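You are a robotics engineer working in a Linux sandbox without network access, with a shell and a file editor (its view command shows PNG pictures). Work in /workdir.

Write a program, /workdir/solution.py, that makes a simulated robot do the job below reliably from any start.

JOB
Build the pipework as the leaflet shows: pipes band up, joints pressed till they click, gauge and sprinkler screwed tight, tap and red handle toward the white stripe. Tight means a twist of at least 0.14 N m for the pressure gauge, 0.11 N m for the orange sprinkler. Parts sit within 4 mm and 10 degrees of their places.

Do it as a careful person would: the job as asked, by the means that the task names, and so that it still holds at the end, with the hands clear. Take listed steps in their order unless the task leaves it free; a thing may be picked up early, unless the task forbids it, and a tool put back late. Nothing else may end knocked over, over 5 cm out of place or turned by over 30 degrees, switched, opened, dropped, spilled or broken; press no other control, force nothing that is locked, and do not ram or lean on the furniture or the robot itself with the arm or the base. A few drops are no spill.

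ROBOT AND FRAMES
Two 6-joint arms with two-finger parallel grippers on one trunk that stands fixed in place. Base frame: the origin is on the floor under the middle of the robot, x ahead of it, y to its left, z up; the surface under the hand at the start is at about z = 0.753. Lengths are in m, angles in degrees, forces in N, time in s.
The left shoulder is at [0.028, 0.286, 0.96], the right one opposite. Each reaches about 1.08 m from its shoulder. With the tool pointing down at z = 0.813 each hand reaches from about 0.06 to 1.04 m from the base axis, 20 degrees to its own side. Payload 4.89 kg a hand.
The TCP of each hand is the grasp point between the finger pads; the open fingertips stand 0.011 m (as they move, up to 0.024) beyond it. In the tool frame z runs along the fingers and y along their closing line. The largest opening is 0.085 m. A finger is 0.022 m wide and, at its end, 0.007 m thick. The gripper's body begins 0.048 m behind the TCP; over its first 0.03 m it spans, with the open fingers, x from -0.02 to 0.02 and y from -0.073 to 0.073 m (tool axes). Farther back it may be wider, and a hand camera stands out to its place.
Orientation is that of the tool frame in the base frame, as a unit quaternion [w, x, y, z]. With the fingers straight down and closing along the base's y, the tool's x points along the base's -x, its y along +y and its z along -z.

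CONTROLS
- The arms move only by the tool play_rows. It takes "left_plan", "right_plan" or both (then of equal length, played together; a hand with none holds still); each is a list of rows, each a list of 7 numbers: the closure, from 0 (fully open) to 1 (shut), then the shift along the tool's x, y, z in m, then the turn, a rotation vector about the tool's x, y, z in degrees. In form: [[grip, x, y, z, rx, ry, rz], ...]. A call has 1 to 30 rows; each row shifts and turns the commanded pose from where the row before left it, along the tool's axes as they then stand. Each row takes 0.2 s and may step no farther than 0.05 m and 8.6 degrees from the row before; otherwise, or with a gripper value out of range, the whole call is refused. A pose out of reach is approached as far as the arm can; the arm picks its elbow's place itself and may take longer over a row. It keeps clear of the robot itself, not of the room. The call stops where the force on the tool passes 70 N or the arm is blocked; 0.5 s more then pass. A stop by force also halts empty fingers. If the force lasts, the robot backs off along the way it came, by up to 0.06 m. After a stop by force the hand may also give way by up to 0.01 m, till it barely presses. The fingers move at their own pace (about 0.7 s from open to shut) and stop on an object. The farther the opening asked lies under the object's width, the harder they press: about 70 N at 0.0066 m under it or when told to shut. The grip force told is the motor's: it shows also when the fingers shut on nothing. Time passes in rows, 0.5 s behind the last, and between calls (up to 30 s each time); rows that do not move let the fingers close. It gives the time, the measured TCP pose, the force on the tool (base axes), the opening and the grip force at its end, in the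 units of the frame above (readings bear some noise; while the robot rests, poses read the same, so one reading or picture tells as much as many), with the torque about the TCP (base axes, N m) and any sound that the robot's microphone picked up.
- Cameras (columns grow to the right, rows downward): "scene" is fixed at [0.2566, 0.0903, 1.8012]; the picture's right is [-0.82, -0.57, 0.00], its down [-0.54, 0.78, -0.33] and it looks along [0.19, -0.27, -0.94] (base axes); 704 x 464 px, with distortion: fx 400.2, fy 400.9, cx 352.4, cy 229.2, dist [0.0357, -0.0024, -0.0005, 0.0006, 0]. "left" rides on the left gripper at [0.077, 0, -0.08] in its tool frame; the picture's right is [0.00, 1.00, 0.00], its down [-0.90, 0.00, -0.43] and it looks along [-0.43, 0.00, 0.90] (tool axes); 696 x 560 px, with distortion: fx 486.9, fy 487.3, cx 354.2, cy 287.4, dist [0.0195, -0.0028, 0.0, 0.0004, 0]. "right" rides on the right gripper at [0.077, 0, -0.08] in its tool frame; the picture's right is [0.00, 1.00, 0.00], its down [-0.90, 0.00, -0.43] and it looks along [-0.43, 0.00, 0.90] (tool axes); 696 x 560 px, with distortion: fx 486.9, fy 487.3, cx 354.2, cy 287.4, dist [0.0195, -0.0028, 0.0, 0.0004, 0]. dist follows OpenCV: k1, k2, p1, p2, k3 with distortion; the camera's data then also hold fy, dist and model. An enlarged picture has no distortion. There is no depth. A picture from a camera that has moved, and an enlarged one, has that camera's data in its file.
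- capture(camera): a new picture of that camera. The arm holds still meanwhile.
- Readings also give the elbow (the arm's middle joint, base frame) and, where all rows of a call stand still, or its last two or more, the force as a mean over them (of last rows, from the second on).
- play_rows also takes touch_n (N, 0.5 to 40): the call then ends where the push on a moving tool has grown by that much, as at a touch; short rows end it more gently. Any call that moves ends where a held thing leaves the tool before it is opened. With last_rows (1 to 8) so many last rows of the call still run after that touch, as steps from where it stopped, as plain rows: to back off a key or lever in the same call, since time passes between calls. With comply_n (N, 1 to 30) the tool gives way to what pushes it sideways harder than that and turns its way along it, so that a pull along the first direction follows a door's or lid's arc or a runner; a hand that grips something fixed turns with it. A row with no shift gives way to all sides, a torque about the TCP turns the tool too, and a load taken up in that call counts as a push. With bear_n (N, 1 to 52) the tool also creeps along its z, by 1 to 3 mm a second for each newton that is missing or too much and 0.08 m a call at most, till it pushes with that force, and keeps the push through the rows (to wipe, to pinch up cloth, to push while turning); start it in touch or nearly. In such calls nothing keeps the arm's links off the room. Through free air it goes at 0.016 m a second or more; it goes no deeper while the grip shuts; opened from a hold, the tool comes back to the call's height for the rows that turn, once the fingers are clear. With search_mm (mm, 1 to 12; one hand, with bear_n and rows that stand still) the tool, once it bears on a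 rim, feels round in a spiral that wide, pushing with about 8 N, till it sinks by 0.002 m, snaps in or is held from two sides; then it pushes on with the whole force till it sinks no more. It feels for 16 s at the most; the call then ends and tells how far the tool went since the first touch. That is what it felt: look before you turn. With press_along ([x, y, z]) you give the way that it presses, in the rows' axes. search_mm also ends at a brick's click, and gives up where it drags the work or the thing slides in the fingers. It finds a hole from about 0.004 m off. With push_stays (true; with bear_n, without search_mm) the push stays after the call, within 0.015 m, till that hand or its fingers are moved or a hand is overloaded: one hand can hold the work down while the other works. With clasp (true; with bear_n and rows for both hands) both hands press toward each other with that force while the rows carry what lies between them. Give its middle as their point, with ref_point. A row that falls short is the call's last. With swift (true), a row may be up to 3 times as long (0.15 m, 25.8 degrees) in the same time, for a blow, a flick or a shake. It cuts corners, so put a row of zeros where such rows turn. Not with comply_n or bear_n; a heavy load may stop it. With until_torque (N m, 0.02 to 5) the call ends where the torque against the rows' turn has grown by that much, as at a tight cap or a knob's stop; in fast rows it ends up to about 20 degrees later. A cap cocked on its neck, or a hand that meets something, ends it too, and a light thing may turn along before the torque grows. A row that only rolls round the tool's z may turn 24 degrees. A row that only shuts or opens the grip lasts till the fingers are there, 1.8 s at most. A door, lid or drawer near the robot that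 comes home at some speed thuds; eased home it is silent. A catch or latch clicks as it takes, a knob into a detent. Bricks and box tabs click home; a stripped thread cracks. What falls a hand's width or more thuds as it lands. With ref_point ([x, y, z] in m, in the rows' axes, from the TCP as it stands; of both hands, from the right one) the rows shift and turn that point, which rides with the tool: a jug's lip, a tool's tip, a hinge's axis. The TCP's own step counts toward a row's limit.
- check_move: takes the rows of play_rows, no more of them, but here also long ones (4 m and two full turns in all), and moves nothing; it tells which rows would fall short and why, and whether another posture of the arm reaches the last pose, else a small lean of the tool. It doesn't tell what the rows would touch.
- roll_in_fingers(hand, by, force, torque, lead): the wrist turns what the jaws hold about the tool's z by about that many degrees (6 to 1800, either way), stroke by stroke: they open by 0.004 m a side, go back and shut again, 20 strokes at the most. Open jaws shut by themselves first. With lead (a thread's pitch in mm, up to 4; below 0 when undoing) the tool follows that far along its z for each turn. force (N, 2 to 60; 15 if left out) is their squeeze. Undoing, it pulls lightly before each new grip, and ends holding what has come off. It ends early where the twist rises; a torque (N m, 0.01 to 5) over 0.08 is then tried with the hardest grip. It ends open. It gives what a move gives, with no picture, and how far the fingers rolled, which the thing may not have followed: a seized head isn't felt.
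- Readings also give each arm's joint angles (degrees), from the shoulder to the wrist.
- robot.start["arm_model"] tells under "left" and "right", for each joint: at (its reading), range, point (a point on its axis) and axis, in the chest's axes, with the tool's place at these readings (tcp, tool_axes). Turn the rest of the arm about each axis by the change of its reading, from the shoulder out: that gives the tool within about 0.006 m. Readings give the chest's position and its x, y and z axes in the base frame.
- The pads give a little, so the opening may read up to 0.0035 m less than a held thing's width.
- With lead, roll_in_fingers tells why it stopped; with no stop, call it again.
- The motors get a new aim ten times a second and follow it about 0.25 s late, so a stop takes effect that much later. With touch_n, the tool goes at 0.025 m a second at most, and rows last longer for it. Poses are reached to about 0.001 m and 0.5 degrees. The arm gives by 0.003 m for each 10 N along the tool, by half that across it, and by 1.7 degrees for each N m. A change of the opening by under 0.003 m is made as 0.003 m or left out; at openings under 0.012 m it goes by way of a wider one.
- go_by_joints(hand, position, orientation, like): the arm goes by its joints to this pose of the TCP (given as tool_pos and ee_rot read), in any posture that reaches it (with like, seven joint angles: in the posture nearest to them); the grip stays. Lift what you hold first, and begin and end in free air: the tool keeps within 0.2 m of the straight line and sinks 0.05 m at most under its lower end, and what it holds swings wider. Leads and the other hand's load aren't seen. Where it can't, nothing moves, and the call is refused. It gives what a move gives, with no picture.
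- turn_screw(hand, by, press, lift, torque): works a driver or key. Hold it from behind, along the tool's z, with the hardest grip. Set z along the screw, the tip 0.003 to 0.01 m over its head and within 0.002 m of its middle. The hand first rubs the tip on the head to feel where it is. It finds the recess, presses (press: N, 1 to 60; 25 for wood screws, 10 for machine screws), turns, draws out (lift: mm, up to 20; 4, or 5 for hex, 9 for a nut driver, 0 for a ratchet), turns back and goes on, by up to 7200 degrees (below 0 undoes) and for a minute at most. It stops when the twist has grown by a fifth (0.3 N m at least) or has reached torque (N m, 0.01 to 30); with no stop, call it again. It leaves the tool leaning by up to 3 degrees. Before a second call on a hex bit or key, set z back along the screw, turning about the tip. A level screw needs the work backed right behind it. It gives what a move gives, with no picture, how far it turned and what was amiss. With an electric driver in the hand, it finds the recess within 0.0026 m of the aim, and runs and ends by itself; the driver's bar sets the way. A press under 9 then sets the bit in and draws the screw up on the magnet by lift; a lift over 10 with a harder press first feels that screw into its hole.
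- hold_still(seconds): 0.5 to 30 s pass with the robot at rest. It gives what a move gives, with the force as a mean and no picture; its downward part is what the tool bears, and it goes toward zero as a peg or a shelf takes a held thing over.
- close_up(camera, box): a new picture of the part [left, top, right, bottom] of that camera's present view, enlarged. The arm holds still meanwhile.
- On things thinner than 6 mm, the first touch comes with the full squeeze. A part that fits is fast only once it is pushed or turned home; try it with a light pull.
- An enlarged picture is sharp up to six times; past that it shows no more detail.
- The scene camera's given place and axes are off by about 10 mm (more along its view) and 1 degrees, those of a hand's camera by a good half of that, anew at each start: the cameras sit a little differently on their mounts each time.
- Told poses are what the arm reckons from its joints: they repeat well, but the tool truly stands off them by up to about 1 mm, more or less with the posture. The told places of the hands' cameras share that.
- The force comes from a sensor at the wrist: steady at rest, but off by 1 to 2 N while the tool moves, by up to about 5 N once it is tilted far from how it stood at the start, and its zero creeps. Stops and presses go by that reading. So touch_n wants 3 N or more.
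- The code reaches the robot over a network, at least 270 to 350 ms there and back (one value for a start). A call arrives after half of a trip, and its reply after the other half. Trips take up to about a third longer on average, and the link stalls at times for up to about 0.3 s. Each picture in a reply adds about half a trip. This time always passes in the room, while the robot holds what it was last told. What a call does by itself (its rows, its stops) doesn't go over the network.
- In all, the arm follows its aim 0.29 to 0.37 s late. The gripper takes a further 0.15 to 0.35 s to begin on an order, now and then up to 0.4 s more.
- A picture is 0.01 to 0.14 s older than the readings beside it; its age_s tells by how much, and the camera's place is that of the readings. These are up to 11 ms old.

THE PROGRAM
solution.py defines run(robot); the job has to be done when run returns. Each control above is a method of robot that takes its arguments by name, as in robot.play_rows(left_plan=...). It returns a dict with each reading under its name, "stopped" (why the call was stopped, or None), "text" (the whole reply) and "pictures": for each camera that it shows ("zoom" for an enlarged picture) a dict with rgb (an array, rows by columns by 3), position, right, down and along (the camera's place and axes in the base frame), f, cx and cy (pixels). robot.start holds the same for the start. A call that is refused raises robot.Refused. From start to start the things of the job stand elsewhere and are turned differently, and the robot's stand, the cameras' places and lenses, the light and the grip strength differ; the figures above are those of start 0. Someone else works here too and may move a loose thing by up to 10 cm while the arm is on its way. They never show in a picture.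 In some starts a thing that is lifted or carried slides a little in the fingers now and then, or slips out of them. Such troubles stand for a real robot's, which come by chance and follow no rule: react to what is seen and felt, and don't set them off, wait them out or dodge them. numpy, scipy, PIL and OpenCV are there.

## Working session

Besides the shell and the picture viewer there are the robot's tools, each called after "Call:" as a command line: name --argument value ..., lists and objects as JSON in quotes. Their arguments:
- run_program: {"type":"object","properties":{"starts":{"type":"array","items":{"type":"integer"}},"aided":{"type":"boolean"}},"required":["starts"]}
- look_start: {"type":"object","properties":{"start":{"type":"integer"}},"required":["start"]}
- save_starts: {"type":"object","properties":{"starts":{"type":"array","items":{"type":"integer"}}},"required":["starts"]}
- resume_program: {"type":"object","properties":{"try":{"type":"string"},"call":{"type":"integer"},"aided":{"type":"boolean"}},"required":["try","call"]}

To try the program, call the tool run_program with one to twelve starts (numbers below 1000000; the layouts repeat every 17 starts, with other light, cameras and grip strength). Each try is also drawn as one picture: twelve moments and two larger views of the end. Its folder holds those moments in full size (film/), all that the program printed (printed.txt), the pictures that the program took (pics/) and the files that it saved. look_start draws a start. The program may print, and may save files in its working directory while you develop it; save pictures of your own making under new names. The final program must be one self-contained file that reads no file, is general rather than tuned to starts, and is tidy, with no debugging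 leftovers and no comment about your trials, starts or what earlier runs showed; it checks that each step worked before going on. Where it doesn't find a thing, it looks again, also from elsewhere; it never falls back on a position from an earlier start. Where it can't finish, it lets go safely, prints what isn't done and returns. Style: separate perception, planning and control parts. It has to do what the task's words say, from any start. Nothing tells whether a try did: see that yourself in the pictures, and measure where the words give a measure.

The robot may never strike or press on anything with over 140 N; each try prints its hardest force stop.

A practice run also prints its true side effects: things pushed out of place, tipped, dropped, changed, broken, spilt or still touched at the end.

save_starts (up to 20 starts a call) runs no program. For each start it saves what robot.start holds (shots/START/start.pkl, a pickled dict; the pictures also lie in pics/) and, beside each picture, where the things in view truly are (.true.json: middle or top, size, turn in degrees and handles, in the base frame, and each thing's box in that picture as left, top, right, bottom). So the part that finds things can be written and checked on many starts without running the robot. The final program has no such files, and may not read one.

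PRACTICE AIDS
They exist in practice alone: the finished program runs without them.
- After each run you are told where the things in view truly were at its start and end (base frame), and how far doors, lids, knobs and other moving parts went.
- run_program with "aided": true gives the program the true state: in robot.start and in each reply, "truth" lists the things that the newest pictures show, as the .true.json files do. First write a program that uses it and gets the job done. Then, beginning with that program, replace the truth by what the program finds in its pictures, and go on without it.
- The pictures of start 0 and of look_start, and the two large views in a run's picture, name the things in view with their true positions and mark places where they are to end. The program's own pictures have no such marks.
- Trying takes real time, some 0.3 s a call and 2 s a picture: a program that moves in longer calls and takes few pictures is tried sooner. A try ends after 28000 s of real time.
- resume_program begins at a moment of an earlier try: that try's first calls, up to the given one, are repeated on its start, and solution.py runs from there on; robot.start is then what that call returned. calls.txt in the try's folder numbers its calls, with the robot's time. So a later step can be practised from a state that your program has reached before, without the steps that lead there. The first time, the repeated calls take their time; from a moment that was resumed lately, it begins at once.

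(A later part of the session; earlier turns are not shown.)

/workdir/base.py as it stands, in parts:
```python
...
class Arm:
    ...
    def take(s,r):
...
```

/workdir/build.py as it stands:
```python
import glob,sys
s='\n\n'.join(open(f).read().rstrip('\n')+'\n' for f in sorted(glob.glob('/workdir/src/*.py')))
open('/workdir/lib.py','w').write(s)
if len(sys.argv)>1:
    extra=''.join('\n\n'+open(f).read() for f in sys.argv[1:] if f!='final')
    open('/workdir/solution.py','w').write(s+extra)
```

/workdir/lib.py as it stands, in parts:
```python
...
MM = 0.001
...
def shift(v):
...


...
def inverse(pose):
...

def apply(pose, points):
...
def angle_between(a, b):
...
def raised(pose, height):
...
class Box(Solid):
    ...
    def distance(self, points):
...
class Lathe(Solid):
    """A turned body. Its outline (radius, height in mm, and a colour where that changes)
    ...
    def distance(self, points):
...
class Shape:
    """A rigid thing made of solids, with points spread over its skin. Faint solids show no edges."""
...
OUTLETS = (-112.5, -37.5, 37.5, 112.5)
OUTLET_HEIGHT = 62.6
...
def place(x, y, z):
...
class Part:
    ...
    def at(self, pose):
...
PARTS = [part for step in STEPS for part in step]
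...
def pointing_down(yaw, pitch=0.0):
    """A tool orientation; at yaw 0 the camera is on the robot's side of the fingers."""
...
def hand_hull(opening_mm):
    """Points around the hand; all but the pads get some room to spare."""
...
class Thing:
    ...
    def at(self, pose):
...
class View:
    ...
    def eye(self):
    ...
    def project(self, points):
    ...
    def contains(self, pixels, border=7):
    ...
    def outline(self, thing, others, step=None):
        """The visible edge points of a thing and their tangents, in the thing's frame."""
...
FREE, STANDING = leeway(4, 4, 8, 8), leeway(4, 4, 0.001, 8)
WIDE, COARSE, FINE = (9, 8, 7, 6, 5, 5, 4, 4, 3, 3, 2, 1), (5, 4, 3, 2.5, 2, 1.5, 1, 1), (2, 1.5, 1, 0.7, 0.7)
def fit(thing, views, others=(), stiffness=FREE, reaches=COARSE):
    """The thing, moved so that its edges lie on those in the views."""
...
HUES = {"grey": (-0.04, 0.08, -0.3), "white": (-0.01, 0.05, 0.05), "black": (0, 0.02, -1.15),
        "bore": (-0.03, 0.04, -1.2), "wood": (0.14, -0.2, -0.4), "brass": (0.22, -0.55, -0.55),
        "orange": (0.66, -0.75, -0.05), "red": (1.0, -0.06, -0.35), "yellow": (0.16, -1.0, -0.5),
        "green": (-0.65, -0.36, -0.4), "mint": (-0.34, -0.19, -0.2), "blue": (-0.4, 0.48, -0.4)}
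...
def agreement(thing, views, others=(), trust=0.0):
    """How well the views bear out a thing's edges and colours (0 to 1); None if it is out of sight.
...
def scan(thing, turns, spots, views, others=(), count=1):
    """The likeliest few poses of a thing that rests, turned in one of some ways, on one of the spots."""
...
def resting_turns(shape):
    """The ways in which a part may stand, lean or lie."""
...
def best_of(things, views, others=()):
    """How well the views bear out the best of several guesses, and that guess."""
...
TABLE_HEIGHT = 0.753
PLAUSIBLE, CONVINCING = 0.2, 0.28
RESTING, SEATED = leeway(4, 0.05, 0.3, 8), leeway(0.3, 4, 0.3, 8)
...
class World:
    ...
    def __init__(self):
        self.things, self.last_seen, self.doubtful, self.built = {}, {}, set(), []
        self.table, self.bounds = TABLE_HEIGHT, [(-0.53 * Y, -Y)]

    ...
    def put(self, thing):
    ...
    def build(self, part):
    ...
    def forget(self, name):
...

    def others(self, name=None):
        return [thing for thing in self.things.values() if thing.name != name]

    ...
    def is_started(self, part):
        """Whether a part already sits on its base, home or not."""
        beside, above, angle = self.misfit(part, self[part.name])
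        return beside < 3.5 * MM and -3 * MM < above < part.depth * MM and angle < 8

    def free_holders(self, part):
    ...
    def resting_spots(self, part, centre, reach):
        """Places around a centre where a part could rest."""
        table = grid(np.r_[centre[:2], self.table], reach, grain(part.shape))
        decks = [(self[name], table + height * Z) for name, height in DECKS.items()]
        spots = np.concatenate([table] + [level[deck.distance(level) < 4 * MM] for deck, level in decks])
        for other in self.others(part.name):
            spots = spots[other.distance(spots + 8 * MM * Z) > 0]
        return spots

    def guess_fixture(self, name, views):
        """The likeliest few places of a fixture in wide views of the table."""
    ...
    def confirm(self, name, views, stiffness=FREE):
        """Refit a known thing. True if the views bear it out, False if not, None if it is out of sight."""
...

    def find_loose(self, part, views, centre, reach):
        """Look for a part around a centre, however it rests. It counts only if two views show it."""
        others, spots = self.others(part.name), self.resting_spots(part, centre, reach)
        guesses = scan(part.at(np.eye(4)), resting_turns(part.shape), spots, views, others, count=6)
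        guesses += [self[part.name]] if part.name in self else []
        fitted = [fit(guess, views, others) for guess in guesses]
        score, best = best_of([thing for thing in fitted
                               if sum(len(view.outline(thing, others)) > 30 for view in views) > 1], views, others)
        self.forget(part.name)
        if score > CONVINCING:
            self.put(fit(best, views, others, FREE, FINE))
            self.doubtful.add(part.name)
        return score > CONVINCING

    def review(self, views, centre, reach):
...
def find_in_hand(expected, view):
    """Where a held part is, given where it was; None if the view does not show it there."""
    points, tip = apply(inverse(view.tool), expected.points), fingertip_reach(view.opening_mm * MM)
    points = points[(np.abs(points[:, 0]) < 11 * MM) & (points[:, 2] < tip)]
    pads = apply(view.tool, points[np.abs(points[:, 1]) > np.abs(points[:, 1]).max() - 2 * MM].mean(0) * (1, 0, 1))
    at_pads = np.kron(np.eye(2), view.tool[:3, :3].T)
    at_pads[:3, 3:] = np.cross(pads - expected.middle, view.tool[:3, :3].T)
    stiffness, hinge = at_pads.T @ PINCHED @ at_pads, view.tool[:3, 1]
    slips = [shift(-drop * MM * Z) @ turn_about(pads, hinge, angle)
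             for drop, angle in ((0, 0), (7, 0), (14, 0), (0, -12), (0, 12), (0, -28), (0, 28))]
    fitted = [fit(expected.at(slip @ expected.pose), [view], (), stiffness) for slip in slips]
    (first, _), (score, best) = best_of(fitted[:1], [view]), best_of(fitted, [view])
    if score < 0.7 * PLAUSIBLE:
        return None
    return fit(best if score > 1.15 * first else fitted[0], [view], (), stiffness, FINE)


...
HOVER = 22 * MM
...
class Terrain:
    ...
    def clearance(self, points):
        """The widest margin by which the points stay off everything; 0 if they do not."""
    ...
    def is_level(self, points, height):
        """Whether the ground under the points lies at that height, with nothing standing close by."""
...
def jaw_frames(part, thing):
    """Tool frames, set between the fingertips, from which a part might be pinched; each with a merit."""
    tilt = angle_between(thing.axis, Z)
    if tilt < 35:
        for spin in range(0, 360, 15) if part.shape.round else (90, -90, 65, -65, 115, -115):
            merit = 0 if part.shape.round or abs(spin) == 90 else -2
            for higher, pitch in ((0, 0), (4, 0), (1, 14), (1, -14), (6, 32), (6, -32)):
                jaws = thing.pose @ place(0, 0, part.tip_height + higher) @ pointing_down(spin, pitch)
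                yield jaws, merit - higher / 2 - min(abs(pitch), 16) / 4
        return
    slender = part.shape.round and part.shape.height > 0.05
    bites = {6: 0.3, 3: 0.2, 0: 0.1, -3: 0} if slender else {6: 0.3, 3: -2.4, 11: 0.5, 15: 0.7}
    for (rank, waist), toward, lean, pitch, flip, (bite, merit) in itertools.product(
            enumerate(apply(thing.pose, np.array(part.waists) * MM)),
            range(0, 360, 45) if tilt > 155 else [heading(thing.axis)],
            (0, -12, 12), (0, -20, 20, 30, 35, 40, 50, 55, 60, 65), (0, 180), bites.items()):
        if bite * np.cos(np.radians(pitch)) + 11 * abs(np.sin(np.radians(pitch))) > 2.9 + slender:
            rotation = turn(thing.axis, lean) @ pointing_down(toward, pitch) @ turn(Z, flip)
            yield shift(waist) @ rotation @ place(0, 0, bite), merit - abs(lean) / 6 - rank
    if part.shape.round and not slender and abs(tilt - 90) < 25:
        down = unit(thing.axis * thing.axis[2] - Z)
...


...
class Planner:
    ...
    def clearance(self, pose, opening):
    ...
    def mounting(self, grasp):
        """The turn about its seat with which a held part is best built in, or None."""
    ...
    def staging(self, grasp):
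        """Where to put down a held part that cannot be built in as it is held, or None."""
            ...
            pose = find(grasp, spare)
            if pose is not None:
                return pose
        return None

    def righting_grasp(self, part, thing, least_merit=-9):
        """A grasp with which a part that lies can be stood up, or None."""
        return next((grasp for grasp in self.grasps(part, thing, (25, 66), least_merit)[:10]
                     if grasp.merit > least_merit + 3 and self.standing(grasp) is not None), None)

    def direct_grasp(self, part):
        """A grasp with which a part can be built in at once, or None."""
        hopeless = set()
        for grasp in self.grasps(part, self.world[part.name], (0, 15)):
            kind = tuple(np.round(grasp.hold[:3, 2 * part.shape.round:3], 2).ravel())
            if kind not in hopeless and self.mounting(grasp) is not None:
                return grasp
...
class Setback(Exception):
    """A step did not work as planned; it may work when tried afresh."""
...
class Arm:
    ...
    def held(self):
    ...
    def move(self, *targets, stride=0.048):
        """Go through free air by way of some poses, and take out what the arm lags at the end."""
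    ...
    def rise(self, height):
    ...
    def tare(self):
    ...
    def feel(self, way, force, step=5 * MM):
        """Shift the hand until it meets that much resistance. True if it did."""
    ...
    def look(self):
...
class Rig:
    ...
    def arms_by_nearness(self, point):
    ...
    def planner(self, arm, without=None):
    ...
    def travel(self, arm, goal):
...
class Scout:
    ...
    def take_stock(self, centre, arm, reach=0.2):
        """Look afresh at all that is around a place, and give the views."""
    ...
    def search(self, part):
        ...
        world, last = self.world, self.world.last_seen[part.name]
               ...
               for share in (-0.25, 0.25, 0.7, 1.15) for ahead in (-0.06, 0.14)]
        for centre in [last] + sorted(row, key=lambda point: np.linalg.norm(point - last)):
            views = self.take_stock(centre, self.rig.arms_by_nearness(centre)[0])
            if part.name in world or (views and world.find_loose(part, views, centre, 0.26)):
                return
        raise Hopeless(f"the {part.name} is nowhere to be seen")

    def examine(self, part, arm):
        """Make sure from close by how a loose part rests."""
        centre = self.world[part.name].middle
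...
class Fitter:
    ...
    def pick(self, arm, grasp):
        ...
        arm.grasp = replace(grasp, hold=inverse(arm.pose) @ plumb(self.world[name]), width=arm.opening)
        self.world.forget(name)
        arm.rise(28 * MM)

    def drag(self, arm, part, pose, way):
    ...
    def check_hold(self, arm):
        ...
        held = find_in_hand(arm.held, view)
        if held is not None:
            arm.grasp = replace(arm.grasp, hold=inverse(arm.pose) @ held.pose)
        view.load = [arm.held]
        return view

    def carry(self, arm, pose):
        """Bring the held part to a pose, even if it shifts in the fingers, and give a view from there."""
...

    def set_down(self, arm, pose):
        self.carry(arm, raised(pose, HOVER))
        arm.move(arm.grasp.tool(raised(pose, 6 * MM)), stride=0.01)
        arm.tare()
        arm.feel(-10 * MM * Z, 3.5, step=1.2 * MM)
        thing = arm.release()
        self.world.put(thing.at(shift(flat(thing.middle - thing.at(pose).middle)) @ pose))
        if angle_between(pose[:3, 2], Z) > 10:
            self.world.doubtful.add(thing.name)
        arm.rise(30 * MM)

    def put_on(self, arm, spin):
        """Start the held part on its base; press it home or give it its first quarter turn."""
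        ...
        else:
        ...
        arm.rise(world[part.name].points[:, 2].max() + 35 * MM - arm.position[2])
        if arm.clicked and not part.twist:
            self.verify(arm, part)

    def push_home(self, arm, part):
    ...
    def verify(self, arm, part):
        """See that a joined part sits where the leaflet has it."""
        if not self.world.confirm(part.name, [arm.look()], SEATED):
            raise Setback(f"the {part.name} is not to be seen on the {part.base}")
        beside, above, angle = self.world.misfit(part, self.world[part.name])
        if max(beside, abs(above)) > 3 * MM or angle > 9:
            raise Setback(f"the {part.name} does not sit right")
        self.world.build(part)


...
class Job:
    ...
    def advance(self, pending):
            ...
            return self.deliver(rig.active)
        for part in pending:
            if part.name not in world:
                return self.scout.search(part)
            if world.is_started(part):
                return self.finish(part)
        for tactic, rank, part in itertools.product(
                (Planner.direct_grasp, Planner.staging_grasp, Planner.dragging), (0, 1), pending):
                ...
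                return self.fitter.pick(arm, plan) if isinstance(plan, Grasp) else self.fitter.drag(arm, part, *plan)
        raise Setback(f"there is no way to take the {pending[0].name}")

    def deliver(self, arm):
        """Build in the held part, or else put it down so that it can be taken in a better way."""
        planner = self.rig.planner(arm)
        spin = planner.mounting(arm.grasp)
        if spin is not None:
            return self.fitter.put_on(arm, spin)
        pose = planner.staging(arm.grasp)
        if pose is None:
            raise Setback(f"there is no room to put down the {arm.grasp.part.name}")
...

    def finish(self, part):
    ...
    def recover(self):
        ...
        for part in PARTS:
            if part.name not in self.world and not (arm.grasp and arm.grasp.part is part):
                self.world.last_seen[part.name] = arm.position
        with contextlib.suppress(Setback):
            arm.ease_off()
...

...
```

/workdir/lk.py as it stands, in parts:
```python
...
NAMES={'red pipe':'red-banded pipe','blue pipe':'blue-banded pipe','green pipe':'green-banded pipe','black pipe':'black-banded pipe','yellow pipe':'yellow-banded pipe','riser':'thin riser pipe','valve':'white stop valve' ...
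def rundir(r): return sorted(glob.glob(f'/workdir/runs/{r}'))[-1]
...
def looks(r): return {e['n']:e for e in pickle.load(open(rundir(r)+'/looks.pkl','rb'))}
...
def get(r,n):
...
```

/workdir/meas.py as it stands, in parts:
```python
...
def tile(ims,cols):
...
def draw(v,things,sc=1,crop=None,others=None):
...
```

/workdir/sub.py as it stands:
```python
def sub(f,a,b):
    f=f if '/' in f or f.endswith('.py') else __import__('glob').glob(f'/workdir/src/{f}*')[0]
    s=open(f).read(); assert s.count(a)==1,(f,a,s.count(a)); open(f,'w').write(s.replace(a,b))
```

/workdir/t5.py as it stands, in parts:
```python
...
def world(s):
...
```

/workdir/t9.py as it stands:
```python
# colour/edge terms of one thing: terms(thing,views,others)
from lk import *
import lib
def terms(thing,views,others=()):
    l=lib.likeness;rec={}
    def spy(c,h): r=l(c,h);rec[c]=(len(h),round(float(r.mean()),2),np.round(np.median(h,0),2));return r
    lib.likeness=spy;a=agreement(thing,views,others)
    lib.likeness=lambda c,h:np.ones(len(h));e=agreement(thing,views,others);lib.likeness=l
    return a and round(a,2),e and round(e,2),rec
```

View /workdir/v/a.jpg

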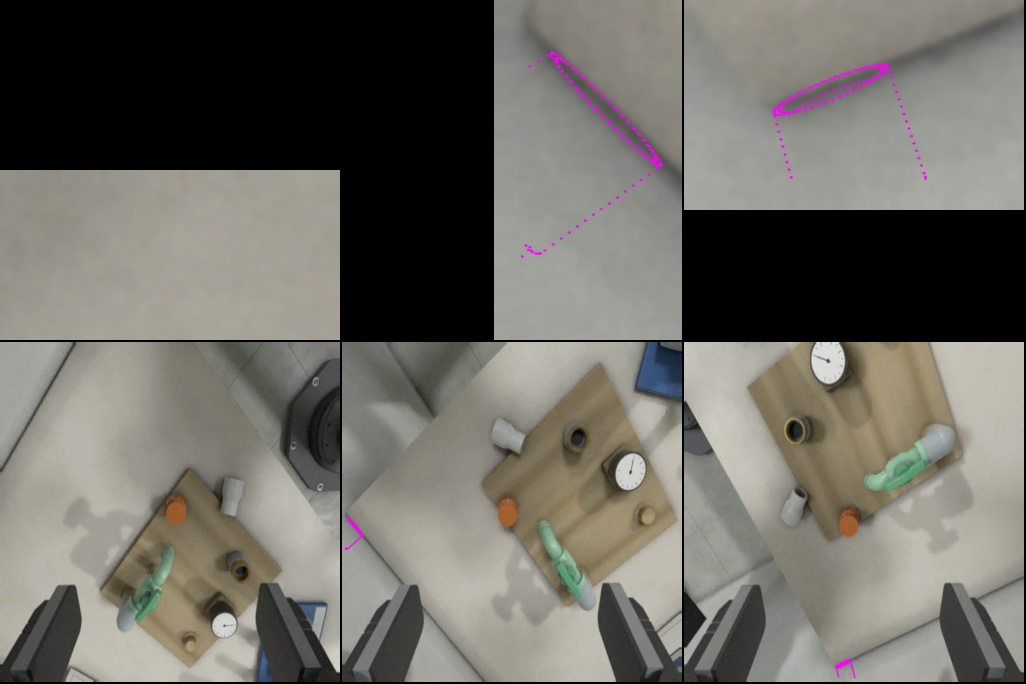

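```bash
cd /workdir && export OMP_NUM_THREADS=1 && grep -n "reducer" runs/021_start201/log.txt | head -20 | cut -d: -f2- | sed -E 's/ +/ /g' | cut -c1-170; tail -12 runs/021_start201/log.txt | sed -E 's/ +/ /g' | cut -c1-150
```

```text
 24 53 find_in_holders reducer False 0.00 
 24 53 find_loose reducer True 0.58 [656.1 -178.2 780.9] t96 err[0.1 -0.2 -1.1] T97
215 452 examine reducer
222 470 confirm reducer True 0.63 [656.1 -178.1 780.4] t96 err[0.1 -0.1 -1.6] T97
222 470 find_loose reducer True 0.63 [656.1 -178.1 780.5] t96 err[0.1 -0.1 -1.5] T97
222 470 pick reducer right merit 7.4 slant 96 w 28.9 open 43
224 474 confirm reducer True 0.66 [655.9 -177.7 780.5] t97 err[-0.1 0.3 -1.5] T97
228 482 set_down reducer [635.5 -215.1 780.9] t90
230 485 in hand reducer 0.50 mid[-1.5 0.5 0.4] foot[1.6 -1.0 -8.6] rot[-1.1 -24.9 4.0] [629.2 -195.9 802.6] t115 err[0.2 -1.9 -2.4] T90
230 485 recover SETBACK the reducer has shifted in the fingers
237 499 find_in_holders reducer False 0.00 
237 499 find_loose reducer False 0.17 
237 499 recover SETBACK there is no room to put down the reducer
244 519 find_in_holders reducer False 0.00 
244 519 find_loose reducer True 0.32 [563.1 -72.5 791.2] t69 err[-110.9 129.5 -242.8] T92
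244 519 recover SETBACK there is no room to put down the reducer
251 535 confirm reducer False 0.09 [563.1 -72.5 791.2] t69 err[-56.9 178.5 -243.8] T92
251 535 find_in_holders reducer False 0.00 
251 535 find_loose reducer True 0.30 [788.1 -12.5 771.7] t104 err[168.1 238.5 -263.3] T92
251 535 recover SETBACK there is no room to put down the reducer
360 803 . r 15 [507.8 -75.7 1046.5] j6 62 w28.9 F [1 -0 -1] T [0.03 0.01 0.02] 
362 807 . r 15 [508.0 -147.2 1047.5] j6 -22 w28.9 F [1 0 -1] T [-0.08 0.00 0.00] 
363 807 confirm fittings board True 0.60 [638.3 -192.9 780.9] t0 err[0.3 -0.9 -1.1] T0
363 807 confirm gauge True 0.50 [623.8 -124.6 787.0] t2 err[-0.2 -0.6 -1.0] T0
363 807 confirm sprinkler True 0.44 [476.1 -279.7 771.3] t92 err[-0.9 -0.7 -0.7] T93
363 807 confirm tap True 0.45 [683.7 -252.1 819.3] t1 err[0.7 -0.1 -2.7] T1
364 816 . r 30 {'touch_n': 4} [507.7 -147.6 899.9] j6 -22 w28.9 F [0 -0 0] T [-0.03 -0.04 0.05] 
365 821 . r 29 {'touch_n': 4} [507.4 -148.1 794.4] j6 -22 w28.9 F [0 -0 1] T [0.05 -0.03 0.02] stopped in row 24 (right hand): the force on the tool c
366 823 . r 2 [507.4 -148.1 794.4] j6 -22 w43.2 F [0 -1 -0] T [0.08 -0.04 0.02] 
367 827 . r 16 [350.8 -275.5 1199.0] j6 -2 w43.2 F [0 -1 -1] T [0.07 -0.06 0.02] 
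368 828 . r 2 [350.2 -273.5 1200.0] j6 -2 w43.2 F [1 -1 -0] T [0.08 -0.01 0.02] 
368 828 end cpu 61.68729074
```

```bash
cd /workdir && export OMP_NUM_THREADS=1 && python3 - <<'E'
from t9 import *
r='021_start201'
v,w,h,e=get(r,230);print(terms(h,[v]));f=find_in_hand(h,v);print(terms(f,[v]))
cv2.imwrite('v/a.jpg',tile([draw(v,[t],1.3,(h.middle,190)) for t in (h,f)],3))
E
sed -n 150,215p src/35_search.py
```

```text
(0.33, 0.66, {'white': (243, 0.78, array([-0.04,  0.04,  0.1 ], dtype=float32)), 'bore': (12, 0.14, array([-0.04,  0.04, -0.05], dtype=float32))})
(0.49, 0.57, {'white': (225, 0.76, array([-0.04,  0.04,  0.07], dtype=float32))})
        leans = [turn(X, tilt) for tilt in ((0, 22, 70, 93, 112, 160, 180) if shape.height < 0.05 else (0, 90))]
    else:
        leans = [np.eye(4)] + [turn(X, 90) @ turn(Z, roll) for roll in (-115, -90, -65, 65, 90, 115, 180)]
    return [rotation for lean in leans for rotation in spins(shape, lean)]


def grid(centre, reach, step):
    """Points on a level rectangle about a centre."""
    x, y = np.meshgrid(*[np.arange(-half, half + step / 2, step) for half in np.broadcast_to(reach, 2)])
    return centre + np.c_[x.ravel(), y.ravel(), np.zeros(x.size)]


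def best_of(things, views, others=()):
    """How well the views bear out the best of several guesses, and that guess."""
    scored = [(agreement(thing, views, others) or 0.0, thing) for thing in things]
    return max(scored, key=lambda entry: entry[0], default=(0.0, None))


def sight(thing, view):
    """Where a roughly known level thing seems to be in one view of a camera that is not yet calibrated."""
    turns = [turn(Z, angle) @ frame(thing.pose[:3, :3]) for angle in (-4, -2, 0, 2, 4)]
    spots = [grid(thing.pose[:3, 3] + rise * MM * Z, 0.04, 3 * MM) for rise in range(-27, 28, 9)]
    return fit(scan(thing, turns, np.concatenate(spots), [view])[0], [view], (), STANDING / 10, WIDE)


def find_table_edge(views, centre, outward):
    """The clearest long line on the table's level that lies outward of a centre: a point and its normal."""
    maps = [Overhead(view, centre - 0.7, centre + 0.7, centre[2], 4 * MM) for view in views]
    distances, along, lines = np.arange(0.2, 0.5, 3 * MM), np.linspace(-0.18, 0.3, 60), []
    for angle in np.arange(-14, 14, 0.7):
        normal, tangent, _ = turn(Z, heading(outward) + angle)[:3, :3].T
        points = centre + distances[:, None, None] * normal + along[:, None] * tangent
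        layer = round(heading(tangent) * DIRECTIONS / 180) % DIRECTIONS
        cells = maps[0].index(maps[0].places(points))
        seen = np.array([~overhead.unseen[cells] for overhead in maps])
        clarity = np.array([overhead.edges[layer][cells] for overhead in maps])
        scores = (clarity * seen).sum((0, 2)) / (seen.sum((0, 2)) + 25)
        lines.append((scores.max(), centre + distances[scores.argmax()] * normal, normal))
    return max(lines, key=lambda line: line[0])


def calibrate(things, views):
    """Fit roughly known level things together with the mount of the camera that took the views."""
    mount, count = views[0].mount, len(things)
    stiffness = np.diag(np.r_[np.tile(np.diag(STANDING) / 10, count), np.diag(leeway(4, 8, 0.4, 0.4))])
    sightings = []
    for (k, thing), view in itertools.product(enumerate(things), views):
        if view.sees(thing.points[::20], ()).mean() > 0.6:
            sightings.append((k, view, inverse(view.pose) @ sight(thing, view).pose))
    for round_, reach in enumerate((20, 10, 6, 4, 3, 2, 1.5, 1, 1, 1, 1, 1)):
        if round_ % 3 == 0:
            outlines = [view.outline(things[k], ()) for k, view, _ in sightings]
        terms = []
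        for (k, view, guide), outline in zip(sightings, outlines):
            of_thing, of_camera, *measured = edge_equations(view, things[k], outline, reach * MM,
                                                            guide if round_ < 3 else None)
            terms.append((np.c_[np.kron(np.eye(count)[k], of_thing), of_camera], *measured))
        drift = np.r_[np.zeros(6 * count), mount.error[:3, 3], np.radians(rotation_vector(mount.error))]
        step = solve_robustly(*(np.concatenate(column) for column in zip(*terms)), stiffness, drift)
        things = [thing.at(nudge(own, thing.middle) @ thing.pose) for thing, own in zip(things, step.reshape(-1, 6))]
        mount.error = mount.error @ nudge(step[-6:], np.zeros(3))
    return things
```

View /workdir/v/a.jpg

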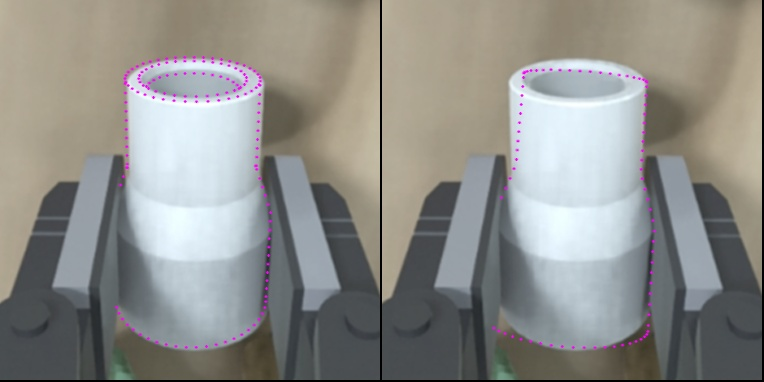

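```bash
cd /workdir && export OMP_NUM_THREADS=1 && python3 - <<'E'
from sub import sub
# shapes
sub('20',"""SPRINKLER = Shape(Lathe([(8, 0, "orange"), (14.6, 0), (14.6, 15.5), (7, 19.5), (4.4, 20), (4.4, 27.7),
                         (14, 33), (14, 33.6), (0, 36), (0, 12), (8, 12)]))""",
"""SPRINKLER = Shape(Lathe([(8, 0, "orange"), (14.6, 0), (14.6, 16.8), (7, 20.8), (4.4, 21.3), (4.4, 29),
                         (14, 34.3), (14, 34.9), (0, 36), (0, 12), (8, 12)]))""")
sub('20',"    return place(OUTLETS[number], 0, OUTLET_HEIGHT)","    return place(OUTLETS[number], 0, OUTLET_HEIGHT + 0.6)")
# colours
sub('35',"""    expected, dark = np.array(HUES[colour], np.float32), colour in ("bore", "black")
    width = (0.15 if dark else 0.05) + 0.27 * np.hypot(*expected[:2])
    errors = (hues - expected) / np.float32([width, width, 0.55])
    errors[errors[:, 2] < 0, 2] *= 0.3 if dark else 0.75
    glare = 0.4 * (hues[:, 2] > 0.15) * (colour == "brass")
    return np.maximum(np.exp(-0.5 * (errors ** 2).sum(1)), glare, dtype=np.float32)
""","""    errors, dark = hues - np.float32(HUES[colour]), colour in ("bore", "black")
    shade, light = np.maximum(-errors[:, 2], 0), np.maximum(errors[:, 2], 0)
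    width = (0.15 if dark else 0.05 + 0.07 * shade) + 0.27 * float(np.hypot(*HUES[colour][:2]))
    brightness = shade / (1.8 if dark else 0.8) + light / (0.85 if colour == "bore" else 0.55)
    glare = 0.4 * (hues[:, 2] > 0.15) * (colour == "brass")
    misfit = (errors[:, 0] ** 2 + errors[:, 1] ** 2) / width ** 2 + brightness ** 2
    return np.maximum(np.exp(-0.5 * misfit), glare, dtype=np.float32)
""")
sub('35',"""def best_of(things, views, others=()):""","""def best_of(things, views, others=(), trust=0.0):""")
sub('35',"(agreement(thing, views, others) or 0.0, thing)","(agreement(thing, views, others, trust) or 0.0, thing)")
E
python3 build.py; cat > t10.py <<'E'
# in-hand: edge-only scores of the expected pose and of the alternatives
from lk import *
import lib
rec=[]
bo=lib.best_of
def spy(ts,vs,*a,**k):
    if len(ts)>1: rec.append([(agreement(t,vs,(),1) or 0,t) for t in ts])
    return bo(ts,vs,*a,**k)
lib.best_of=spy
out=[]
for d in sorted(glob.glob('runs/'+sys.argv[1]+'*/looks.pkl')):
    r=d.split('/')[1];ns=[int(l.split()[0]) for l in open(rundir(r)+'/log.txt') if 'in hand' in l]
    for n in ns:
        v,w,h,e=get(r,n);find_in_hand(h,v);S=rec[-1];T=e['T'].get(NAMES[h.name])
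        first=S[0];alt=[s for s in S if angle_between(s[1].axis,first[1].axis)>5 or np.linalg.norm(s[1].middle-first[1].middle)>.003]
        b=max(alt,key=lambda s:s[0],default=(0,h))
        out.append((h.name,first[0],b[0]/first[0]))
        if first[0]<.45 or b[0]>first[0]*.95: print(r,n,h.name,f'first {first[0]:.2f} t{angle_between(first[1].axis,Z):.0f} alt {b[0]:.2f} t{angle_between(b[1].axis,Z):.0f} dz{(b[1].middle-first[1].middle)[2]*1e3:.1f} T',T and (T['tilt'],round((first[1].middle-T['centre'])[2]*1e3,1)))
for p in PARTS:
    A=np.array([o[1:] for o in out if o[0]==p.name]);print(p.name,len(A),np.percentile(A[:,0],(0,50)),np.percentile(A[:,1],(50,100)))
E
time python3 t10.py 021
```

```text
021_start187 183 socket first 0.50 t1 alt 0.67 t21 dz1.2 T (20, np.float64(-2.4))
021_start190 184 socket first 0.53 t2 alt 0.70 t19 dz0.5 T (19, np.float64(-2.5))
021_start190 340 riser first 0.67 t0 alt 0.65 t9 dz-0.8 T (0, np.float64(-0.0))Traceback (most recent call last):
  File "/workdir/t10.py", line 17, in <module>
    out.append((h.name,first[0],b[0]/first[0]))
                                ~~~~^~~~~~~~~
ZeroDivisionError: float division by zero

real	0m7.771s
user	0m7.882s
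sys	0m0.060s
```

```bash
cd /workdir && export OMP_NUM_THREADS=1 && sed -i 's#b\[0\]/first\[0\]#b[0]/(first[0]+1e-3)#; s#round((first\[1\].middle-T\[.centre.\])\[2\]\*1e3,1)#round(float((first[1].middle-T["centre"])[2])*1e3,1)#' t10.py && time python3 t10.py '02[01]'; grep -h "in hand.*None" runs/02*/log.txt
```

```text
020_start171 294 riser first 0.61 t0 alt 0.59 t9 dz-1.0 T (0, -0.9)
020_start174 129 cap first 0.75 t1 alt 0.72 t7 dz0.3 T (0, -1.8)
020_start174 253 yellow pipe first 0.62 t0 alt 0.60 t33 dz-0.4 T (0, -0.2)
020_start182 314 riser first 0.62 t0 alt 0.59 t9 dz-1.2 T (0, -0.6)
021_start187 183 socket first 0.50 t1 alt 0.67 t21 dz1.2 T (20, -2.4)
021_start190 184 socket first 0.53 t2 alt 0.70 t19 dz0.5 T (19, -2.5)
021_start190 340 riser first 0.67 t0 alt 0.65 t9 dz-0.8 T (0, -0.0)
021_start190 407 tap first 0.00 t1 alt 0.47 t35 dz-28.8 T (1, -0.5)
021_start190 409 tap first 0.48 t1 alt 0.73 t26 dz19.5 T (35, -24.8)
021_start190 411 tap first 0.65 t2 alt 0.68 t10 dz4.6 T (9, -6.1)
021_start195 153 socket first 0.59 t86 alt 0.60 t87 dz-4.4 T (90, 0.4)
021_start195 322 riser first 0.64 t0 alt 0.67 t0 dz-3.5 T (1, 0.1)
021_start200 142 cap first 0.70 t2 alt 0.70 t10 dz0.2 T (0, -1.8)
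red pipe 22 [0.67 0.73] [0.77 0.87]
blue pipe 19 [0.66 0.72] [0.76 0.81]
green pipe 17 [0.65 0.73] [0.8  0.89]
black pipe 18 [0.67 0.74] [0.8  0.88]
valve 18 [0.61 0.67] [0.56 0.66]
socket 39 [0.5  0.75] [0.61 1.33]
reducer 44 [0.58 0.74] [0.65 0.91]
cap 22 [0.69 0.77] [0.76 1.  ]
gauge 15 [0.76 0.83] [0.62 0.84]
yellow pipe 15 [0.62 0.69] [0.69 0.96]
riser 15 [0.61 0.69] [0.92 1.03]
sprinkler 21 [0.57 0.69] [0.63 0.87]
tap 17 [0.   0.69] [  0.63 467.32]
real	0m48.535s
user	0m49.363s
sys	0m0.236s
```

```bash
cd /workdir && export OMP_NUM_THREADS=1 && W=170 ./lg 021_start190 397 425 | grep -v "^[0-9]* [0-9]* \. . [0-9]* \[" ; rm -f v/a.jpg; python3 lk.py 021_start190:407 021_start190:409
```

```text
397 1056 confirm sprinkler True 0.53 [503.0 -19.6 987.0] t0 err[0 -0.6 0] T0
397 1056 build sprinkler misfit [0.7 0.7 0]
397 1056 pick tap right merit 2.6 slant 0 w 29.1 open 43
400 1068 confirm tap True 0.60 [566.4 -427.4 804.8] t1 err[1.4 -0.4 -2.2] T1
402 1074 . r 14 {touch_n: 6} [615.5 -431.8 803.9] j6 169 w42.9 F [0 0 0] T [0.19 -0.04 0] 
404 1078 put_on tap home tcp z 966.6
407 1089 in hand tap 0.33 mid[1.4 -4.2 29.3] foot[11.1 2.0 -5.7] rot[-1.5 36.1 6.0] [620.9 -130 978.4] t36 err[-0.1 -6.0 -30.6] T1
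409 1093 in hand tap 0.49 mid[-3.5 5.7 -23.2] foot[-8.3 -0.7 2.9] rot[-1.7 -26.3 -6.8] [606.8 -125.6 1027.6] t26 err[3.8 3.4 -5.4] T35
411 1096 in hand tap 0.49 mid[0.1 1.6 -1.6] foot[-0.7 -0.2 -0.2] rot[0 -1.6 -1.9] [618.5 -124.4 1009.0] t2 err[0.5 2.6 -6.0] T9
411 1096 confirm header True 0.55 [521.6 -52.3 774.8] t0 err[0.6 -0.3 1.8] T0
411 1096 sight_base [0 0.4 0 0 0 0]
413 1101 . r 8 {touch_n: 10} [574.2 -151.6 985.3] j6 -12 w28.8 F [0 -1 1] T [0.18 0 0.05] STOP4 touch 
414 1106 . r 4 {bear_n: 20, search_mm: 4} [571.6 -151.4 976.4] j6 -12 w28.8 F [1 0 2] T [0.14 0.12 0.05] STOP4 it sank and bears again, or is held from two sides; the com
```

View /workdir/v/a.jpg

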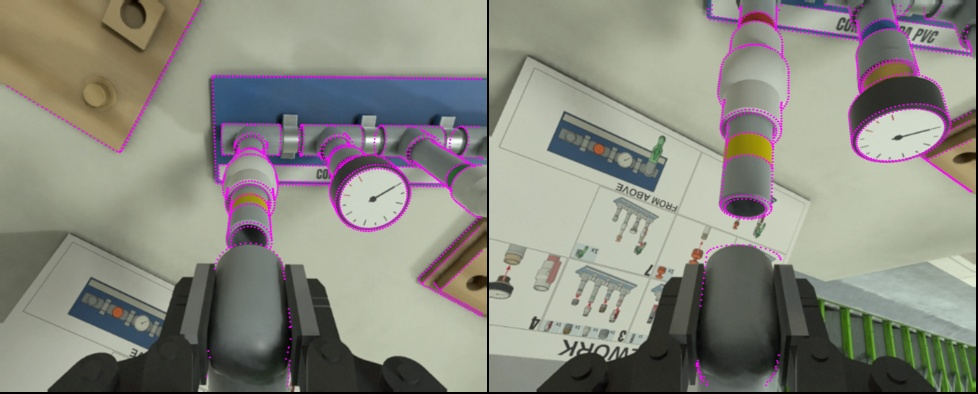

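```bash
cd /workdir && export OMP_NUM_THREADS=1 && python3 - <<'E'
from lk import *
for d in sorted(glob.glob('runs/0[12]*/looks.pkl')):
    r=d.split('/')[1]
    if r<'018': continue
    for l in open(rundir(r)+'/log.txt'):
        if 'in hand tap' in l:
            n=int(l.split()[0]);v,w,h,e=get(r,n);print(r,n,np.round(e['held'][1][:3,1],1),len(v.outline(h,())),l[23:].strip()[:130])
E
```

```text
020_start171 368 [-1.   0.   0.2] 219 0.27 mid[0.2 -0.1 -1.5] foot[-0.5 0.2 -2.1] rot[-0.1 -0.9 -0.3] [609.7 211.3 1013.6] t1 err[0.7 0.3 0.6] T1
020_start174 329 [-1.  0. -0.] 273 0.44 mid[0.2 -0.3 -0.2] foot[-0.6 -0.7 -1.5] rot[0.3 -1.6 0.4] [587.5 -202.1 1020.1] t2 err[-0.5 -0.1 -0.9] T1
020_start175 384 [-1.  0.  0.] 276 0.52 mid[0.3 0.5 -0.1] foot[-0.8 0.1 -1.8] rot[-0.0 -2.0 0.5] [656.6 -48.1 1024.1] t2 err[-0.4 -0.1 -1.9] T1
020_start177 338 [-1. -0. -0.] 246 0.48 mid[0.4 0.2 -0.6] foot[-0.4 0.7 -1.8] rot[0.0 -1.4 -0.6] [786.3 -91.9 1012.5] t1 err[0.3 0.1 -1.5] T1
020_start180 380 [-1.  0.  0.] 232 0.58 mid[0.2 0.6 -0.9] foot[-0.5 0.9 -1.9] rot[-0.2 -1.2 -0.2] [700.6 182.5 1008.9] t1 err[0.6 0.5 -2.1] T1
020_start182 374 [-1.  0. -0.] 249 0.54 mid[0.3 0.3 -0.9] foot[-0.5 0.3 -2.0] rot[-0.1 -1.4 -0.0] [533.4 -45.2 1016.5] t1 err[0.4 0.8 -0.5] T1
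020_start186 373 [-1. -0.  0.] 247 0.53 mid[0.4 0.1 -0.8] foot[-0.5 0.6 -2.2] rot[-0.2 -1.5 -0.4] [651.2 -246.1 820.0] t2 err[-0.8 -0.1 -1.0] T3
020_start186 389 [-1.   0.   0.2] 173 0.50 mid[-0.3 0.5 -0.1] foot[0.6 1.3 0.7] rot[-0.5 1.1 -0.8] [695.6 212.1 1012.8] t1 err[-0.4 0.1 -1.2] T3
021_start189 316 [-1.  0. -0.] 303 0.47 mid[0.3 0.4 -1.0] foot[-1.0 1.0 -3.0] rot[0.1 -2.3 -0.8] [503.8 -65.6 1021.1] t2 err[-0.2 0.4 -2.9] T1
021_start190 407 [ 1.  0. -0.] 44 0.33 mid[1.4 -4.2 29.3] foot[11.1 2.0 -5.7] rot[-1.5 36.1 6.0] [620.9 -130.0 978.4] t36 err[-0.1 -6.0 -30.6] T1
021_start190 409 [ 0.8  0.1 -0.6] 71 0.49 mid[-3.5 5.7 -23.2] foot[-8.3 -0.7 2.9] rot[-1.7 -26.3 -6.8] [606.8 -125.6 1027.6] t26 err[3.8 3.4 -5.4] T35
021_start190 411 [ 1.  -0.  -0.2] 46 0.49 mid[0.1 1.6 -1.6] foot[-0.7 -0.2 -0.2] rot[0.0 -1.6 -1.9] [618.5 -124.4 1009.0] t2 err[0.5 2.6 -6.0] T9
021_start191 464 [-1.  0.  0.] 313 0.48 mid[-0.0 -0.1 0.4] foot[-0.5 -0.6 -0.4] rot[-0.3 -0.9 0.8] [560.4 -194.6 1017.4] t1 err[0.4 0.4 -0.6] T1
021_start195 401 [-1. -0.  0.] 277 0.49 mid[0.2 0.1 -0.7] foot[-0.6 -0.1 -1.9] rot[0.1 -1.4 0.2] [565.6 -150.4 1007.2] t1 err[-0.4 0.6 -0.8] T1
021_start196 385 [-1. -0. -0.] 249 0.58 mid[0.2 0.2 -1.0] foot[-0.5 0.8 -2.1] rot[0.2 -1.3 -0.8] [469.8 212.6 1012.4] t1 err[-0.2 0.6 -1.6] T1
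021_start198 362 [-1.  0.  0.] 259 0.51 mid[0.1 0.5 0.8] foot[-0.5 0.8 -0.2] rot[0.6 -1.1 -0.7] [746.5 93.1 1016.9] t1 err[0.5 1.1 -1.1] T1
021_start200 371 [-1. -0.  0.] 275 0.56 mid[0.2 0.1 -0.4] foot[-0.5 0.5 -1.5] rot[-0.2 -1.3 -0.4] [530.6 137.1 1020.5] t1 err[-0.4 0.1 -1.5] T1
```

```bash
cd /workdir && export OMP_NUM_THREADS=1 && python3 - <<'E'
from lib import *
print(np.round(pointing_down(90)[:3,0],2))
from sub import sub
sub('40','''    (first, _), (score, best) = best_of(fitted[:1], [view]), best_of(fitted, [view])
    if score < 0.7 * PLAUSIBLE:
        return None
    return fit(best if score > 1.15 * first else fitted[0], [view], (), stiffness, FINE)
''','''    unmoved = agreement(fitted[0], [view], trust=1) or CLEAR_EDGES
    score, best = best_of(fitted, [view], trust=1)
    if max(score, unmoved) < CLEAR_EDGES / 2:
        return None
    return fit(best if score > 1.13 * unmoved else fitted[0], [view], (), stiffness, FINE)
''')
sub('40',"PLAUSIBLE, CONVINCING = 0.2, 0.28","PLAUSIBLE, CONVINCING, CLEAR_EDGES = 0.2, 0.28, 0.7")
sub('40','''    def find_loose(self, part, views, centre, reach):
        """Look for a part around a centre, however it rests. It counts only if two views show it."""
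        others, spots = self.others(part.name), self.resting_spots(part, centre, reach)
        guesses = scan(part.at(np.eye(4)), resting_turns(part.shape), spots, views, others, count=6)
        guesses += [self[part.name]] if part.name in self else []
        fitted = [fit(guess, views, others) for guess in guesses]
        score, best = best_of([thing for thing in fitted
                               if sum(len(view.outline(thing, others)) > 30 for view in views) > 1], views, others)
        self.forget(part.name)
        if score > CONVINCING:
            self.put(fit(best, views, others, FREE, FINE))
            self.doubtful.add(part.name)
        return score > CONVINCING
''','''    def find_loose(self, part, views, centre, reach, least=CONVINCING):
        """Look for a part around a centre, however it rests. It counts only if two views show it."""
        def shows(view, thing):
            return view.contains(view.project(thing.points)).mean() > 0.9 and len(view.outline(thing, others)) > 30

        others, spots = self.others(part.name), self.resting_spots(part, centre, reach)
        guesses = [self[part.name]] if part.name in self else []
        if views and len(spots):
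            guesses += scan(part.at(np.eye(4)), resting_turns(part.shape), spots, views, others, count=8)
        fitted = [fit(guess, views, others) for guess in guesses]
        score, best = best_of([thing for thing in fitted if sum(shows(view, thing) for view in views) > 1],
                              views, others)
        self.forget(part.name)
        if score > least:
            self.put(fit(best, views, others, FREE, FINE))
            self.doubtful.add(part.name)
        return score > least
''')
sub('40','''            spots = spots[other.distance(spots + 8 * MM * Z) > 0]
        return spots
''','''            spots = spots[other.distance(spots + 8 * MM * Z) > 0]
        edge, outward = self.bounds[0]
        return spots[(edge - spots) @ outward > 0.03]
''')
sub('65','''        for centre in [last] + sorted(row, key=lambda point: np.linalg.norm(point - last)):
            views = self.take_stock(centre, self.rig.arms_by_nearness(centre)[0])
            if part.name in world or (views and world.find_loose(part, views, centre, 0.26)):
                return
''','''        for centre in [last] + sorted(row, key=lambda point: np.linalg.norm(point - last)):
            views = self.take_stock(centre, self.rig.arms_by_nearness(centre)[0])
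            for reach in (0.12, 0.26):
                if part.name in world or world.find_loose(part, views, centre, reach, PLAUSIBLE):
                    self.examine(part, self.rig.arms_by_nearness(world[part.name].middle)[0])
                if part.name in world:
                    return
''')
E
grep -n "def hand_hull" -A22 src/25_body.py; grep -n "def pointing_down" -A6 src/*.py
```

```text
[-0. -1. -0.]
53:def hand_hull(opening_mm):
54-    """Points around the hand; all but the pads get some room to spare."""
55-    solids = hand_solids(opening_mm)
56-    return np.concatenate([solid.lattice(4 * MM) for solid in solids[:2]]
57-                          + [solid.lattice(7 * MM, 1.5 * MM) for solid in solids[2:10]]
58-                          + [solid.lattice(10 * MM, 4 * MM) for solid in solids[10:13]]
59-                          + [solid.lattice(18 * MM, 6 * MM) for solid in solids[13:]])
60-
61-
62-class Linkage:
63-    """Where an arm's joints lie for a tool pose, with the elbow up and the wrist outward."""
64-
65-    def __init__(self, model, chest):
66-        _, shoulder, _, elbow, wrist, knuckle, _ = np.array(model["point"]) + chest
67-        across = np.array(model["axis"][1])
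68-        self.root = np.array(model["point"][0]) + chest
69-        self.upper = np.linalg.norm(elbow - self.root)
70-        self.fore = np.linalg.norm(wrist - elbow)
71-        self.offset = (knuckle - wrist) @ across
72-        to_tool = np.array(model["tcp"]) + chest - knuckle
73-        self.outward = abs(to_tool @ model["axis"][5])
74-        self.stem = abs(to_tool @ model["axis"][6])
75-
src/25_body.py:13:def pointing_down(yaw, pitch=0.0):
src/25_body.py-14-    """A tool orientation; at yaw 0 the camera is on the robot's side of the fingers."""
src/25_body.py-15-    return turn(Z, yaw) @ turn(Y, 180 + pitch)
src/25_body.py-16-
src/25_body.py-17-
src/25_body.py-18-def looking_at(target, distance, yaw, pitch=CAMERA_PITCH):
src/25_body.py-19-    """The tool pose from which the hand's camera faces a target; by default from straight above."""
```

```bash
cd /workdir && export OMP_NUM_THREADS=1 && python3 - <<'E'
from sub import sub
sub('50',"            merit = 0 if part.shape.round or abs(spin) == 90 else -2\n","            merit = 0 if part.shape.round else -2 * (abs(spin) != 90) - 3 * (spin < 0)\n")
sub('65',"""            views = self.take_stock(centre, self.rig.arms_by_nearness(centre)[0])
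            for reach""","""            world.last_seen[part.name] = centre
            views = self.take_stock(centre, self.rig.arms_by_nearness(centre)[0])
            for reach""")
sub('50','''            if pose is not None:
                return pose
        return None

    def righting_grasp''','''            if pose is not None:
                return pose
        return self.unloading(grasp)

    def unloading(self, grasp):
        """Where a held part can be let go just as it hangs from an upright hand, or None."""
        riders = np.r_[hand_hull(round(grasp.width / MM)) + 3 * MM * Z, apply(grasp.hold, grasp.part.shape.hull)]
        for spot, yaw in itertools.product(self.free_spots, range(0, 360, 30)):
            tool = shift(spot + riders[:, 2].max() * Z) @ pointing_down(yaw)
            if (self.terrain.is_level(apply(tool @ grasp.hold, grasp.part.shape.points), spot[2])
                    and self.clearance(tool, grasp.opening) > 0):
                return tool @ grasp.hold
        return None

    def righting_grasp''')
sub('70','''        self.world.forget(name)
        arm.rise(28 * MM)
''','''        self.world.take(name)
        arm.rise(28 * MM)
''')
sub('40','''    def others(self, name=None):''','''    def take(self, name):
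        """Note that a part is in a hand, and so nowhere on the table."""
        del self.things[name], self.last_seen[name]
        self.fastened.discard(name)

    def others(self, name=None):''')
sub('40','''        self.things, self.last_seen, self.doubtful, self.built = {}, {}, set(), []
''','''        self.things, self.last_seen, self.built = {}, {}, []
        self.doubtful = set()  # parts whose pose wants a closer look
        self.fastened = set()  # parts that were heard to click or felt to be tight
''')
sub('40','''        return beside < 3.5 * MM and -3 * MM < above < part.depth * MM and angle < 8
''','''        return beside < 4 * MM and -4 * MM < above < part.depth * MM and angle < 9

    def is_home(self, part):
        """Whether a part has clicked or come tight, and is seen where the leaflet has it."""
        return part.name in self.fastened and self.is_started(part) and self.misfit(part, self[part.name])[1] < 4 * MM
''')
sub('70','''        if held is not None:
            arm.grasp = replace(arm.grasp, hold=inverse(arm.pose) @ held.pose)
        view.load = [arm.held]
''','''        if held is None:
            self.world.doubtful.add(arm.held.name)
            raise Setback(f"it is not clear how the {arm.held.name} sits in the fingers")
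        arm.grasp = replace(arm.grasp, hold=inverse(arm.pose) @ held.pose)
        view.load = [arm.held]
''')
sub('70','''    def set_down(self, arm, pose):
        self.carry(arm, raised(pose, HOVER))
        arm.move(arm.grasp.tool(raised(pose, 6 * MM)), stride=0.01)
        arm.tare()
        arm.feel(-10 * MM * Z, 3.5, step=1.2 * MM)
''','''    def set_down(self, arm, pose):
        if arm.held.name in self.world.doubtful:
            self.rig.travel(arm, arm.grasp.tool(raised(pose, 2 * HOVER)))
        else:
            self.carry(arm, raised(pose, HOVER))
            arm.move(arm.grasp.tool(raised(pose, 6 * MM)), stride=0.01)
        arm.tare()
        arm.feel((pose[2, 3] - arm.held.pose[2, 3] - 4 * MM) * Z, 3.5, step=1.2 * MM)
''')
sub('70','''        if arm.clicked and not part.twist:
            self.verify(arm, part)
''','''        if arm.clicked and not part.twist:
            self.verify(arm, part)
''')
sub('70','''        """See that a joined part sits where the leaflet has it."""
        if not self.world.confirm(part.name, [arm.look()], SEATED):
            raise Setback(f"the {part.name} is not to be seen on the {part.base}")
        beside, above, angle = self.world.misfit(part, self.world[part.name])
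        if max(beside, abs(above)) > 3 * MM or angle > 9:
''','''        """See that a part that has just been fastened sits where the leaflet has it."""
        self.world.fastened.add(part.name)
        if not self.world.confirm(part.name, [arm.look()], SEATED):
            raise Setback(f"the {part.name} is not to be seen on the {part.base}")
        if not self.world.is_home(part):
''')
sub('70','''            if world.is_started(part):
                return self.finish(part)
''','''            if world.is_started(part):
                return world.build(part) if world.is_home(part) else self.finish(part)
''')
sub('70','''        raise Setback(f"there is no way to take the {pending[0].name}")
''','''        for part in pending:
            world.forget(part.name)
        raise Setback(f"there is no way to take the {pending[0].name}")
''')
sub('70','''        planner = self.rig.planner(arm)
        spin = planner.mounting(arm.grasp)
        if spin is not None:
            return self.fitter.put_on(arm, spin)
        pose = planner.staging(arm.grasp)
''','''        planner, unsure = self.rig.planner(arm), arm.held.name in self.world.doubtful
        spin = None if unsure else planner.mounting(arm.grasp)
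        if spin is not None:
            return self.fitter.put_on(arm, spin)
        pose = planner.unloading(arm.grasp) if unsure else planner.staging(arm.grasp)
''')
sub('70','''            if part.name not in self.world and not (arm.grasp and arm.grasp.part is part):
                self.world.last_seen[part.name] = arm.position
''','''            if not (arm.grasp and arm.grasp.part is part):
                self.world.last_seen.setdefault(part.name, arm.position)
''')
E
python3 build.py dev.py; grep -c push_home runs/021*/log.txt;  W=150 ./lg 021_start187 151 166
```

```text
runs/021_start187/log.txt:2
runs/021_start189/log.txt:0
runs/021_start190/log.txt:1
runs/021_start191/log.txt:0
runs/021_start193/log.txt:0
runs/021_start195/log.txt:1
runs/021_start196/log.txt:0
runs/021_start198/log.txt:0
runs/021_start200/log.txt:0
runs/021_start201/log.txt:0
151 327 in hand cap 0.63 mid[0 0 0.4] foot[0.1 0 0.4] rot[0 0.3 0] [512.1 -244.2 926.2] t0 err[-0.9 -0.2 0.2] T5
151 327 confirm header True 0.66 [599.2 -173.7 784.8] t0 err[0.2 -0.7 0.8] T0
151 327 sight_base [0.1 0.1 0 0 0 0]
152 329 . r 3 [512.4 -244.2 926.7] j6 -17 w28.8 F [0 0 0] T [0.03 -0.03 0] 
153 332 . r 9 {touch_n: 10} [512.2 -243.6 905.1] j6 -17 w28.8 F [0 0 1] T [0.05 -0.02 -0.01] STOP9 touch 
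154 334 . r 4 [512.6 -243.7 901.9] j6 -17 w28.8 F [-2 1 15] T [0.08 -0.01 0.01] 
155 336 . r 4 [512.7 -243.5 898.0] j6 -17 w28.8 F [0 0 15] T [0.03 0.02 0.01] 
156 337 . r 4 [512.4 -243.9 898.1] j6 -17 w28.8 F [1 2 2] T [0.10 0.01 0.01] 
157 339 . r 2 [512.0 -244.1 897.4] j6 -17 w42.8 F [0 0 0] T [0.03 -0.05 0] 
158 341 . r 5 [512.0 -243.8 934.8] j6 -17 w42.8 F [0 0 0] T [0.05 0 0] 
158 341 push_home cap right
159 343 . r 4 [511.6 -244.9 948.1] j6 -19 w0 F [0 0 0] T [0.06 0.02 -0.01] 
160 345 . r 6 {touch_n: 10} [511.9 -244.9 926.3] j6 -19 w0 F [0 0 1] T [0.01 -0.01 0] STOP6 touch 
161 347 . r 4 [512.2 -244.8 925.9] j6 -19 w0 F [-4 -1 22] T [-0.01 0.16 0.02] 
162 349 . r 4 [511.8 -244.7 925.0] j6 -19 w0 F [-3 -1 29] T [0.03 0.14 0] snap 
163 351 . r 4 [511.2 -245.3 925.3] j6 -19 w0 F [0 1 3] T [0.09 0.01 0.01] 
164 352 . r 3 [510.4 -244.7 939.2] j6 -19 w0 F [0 0 0] T [0.08 0 0] 
165 355 . r 2 [510.4 -244.8 939.1] j6 -19 w85.3 F [0 0 0] T [0.09 0.02 -0.01] 
166 355 confirm cap True 0.73 [511.2 -244.4 888.1] t0 err[0.2 -0.4 0.1] T0
166 355 build cap misfit [0.4 1.6 0.2]
166 355 examine socket
```

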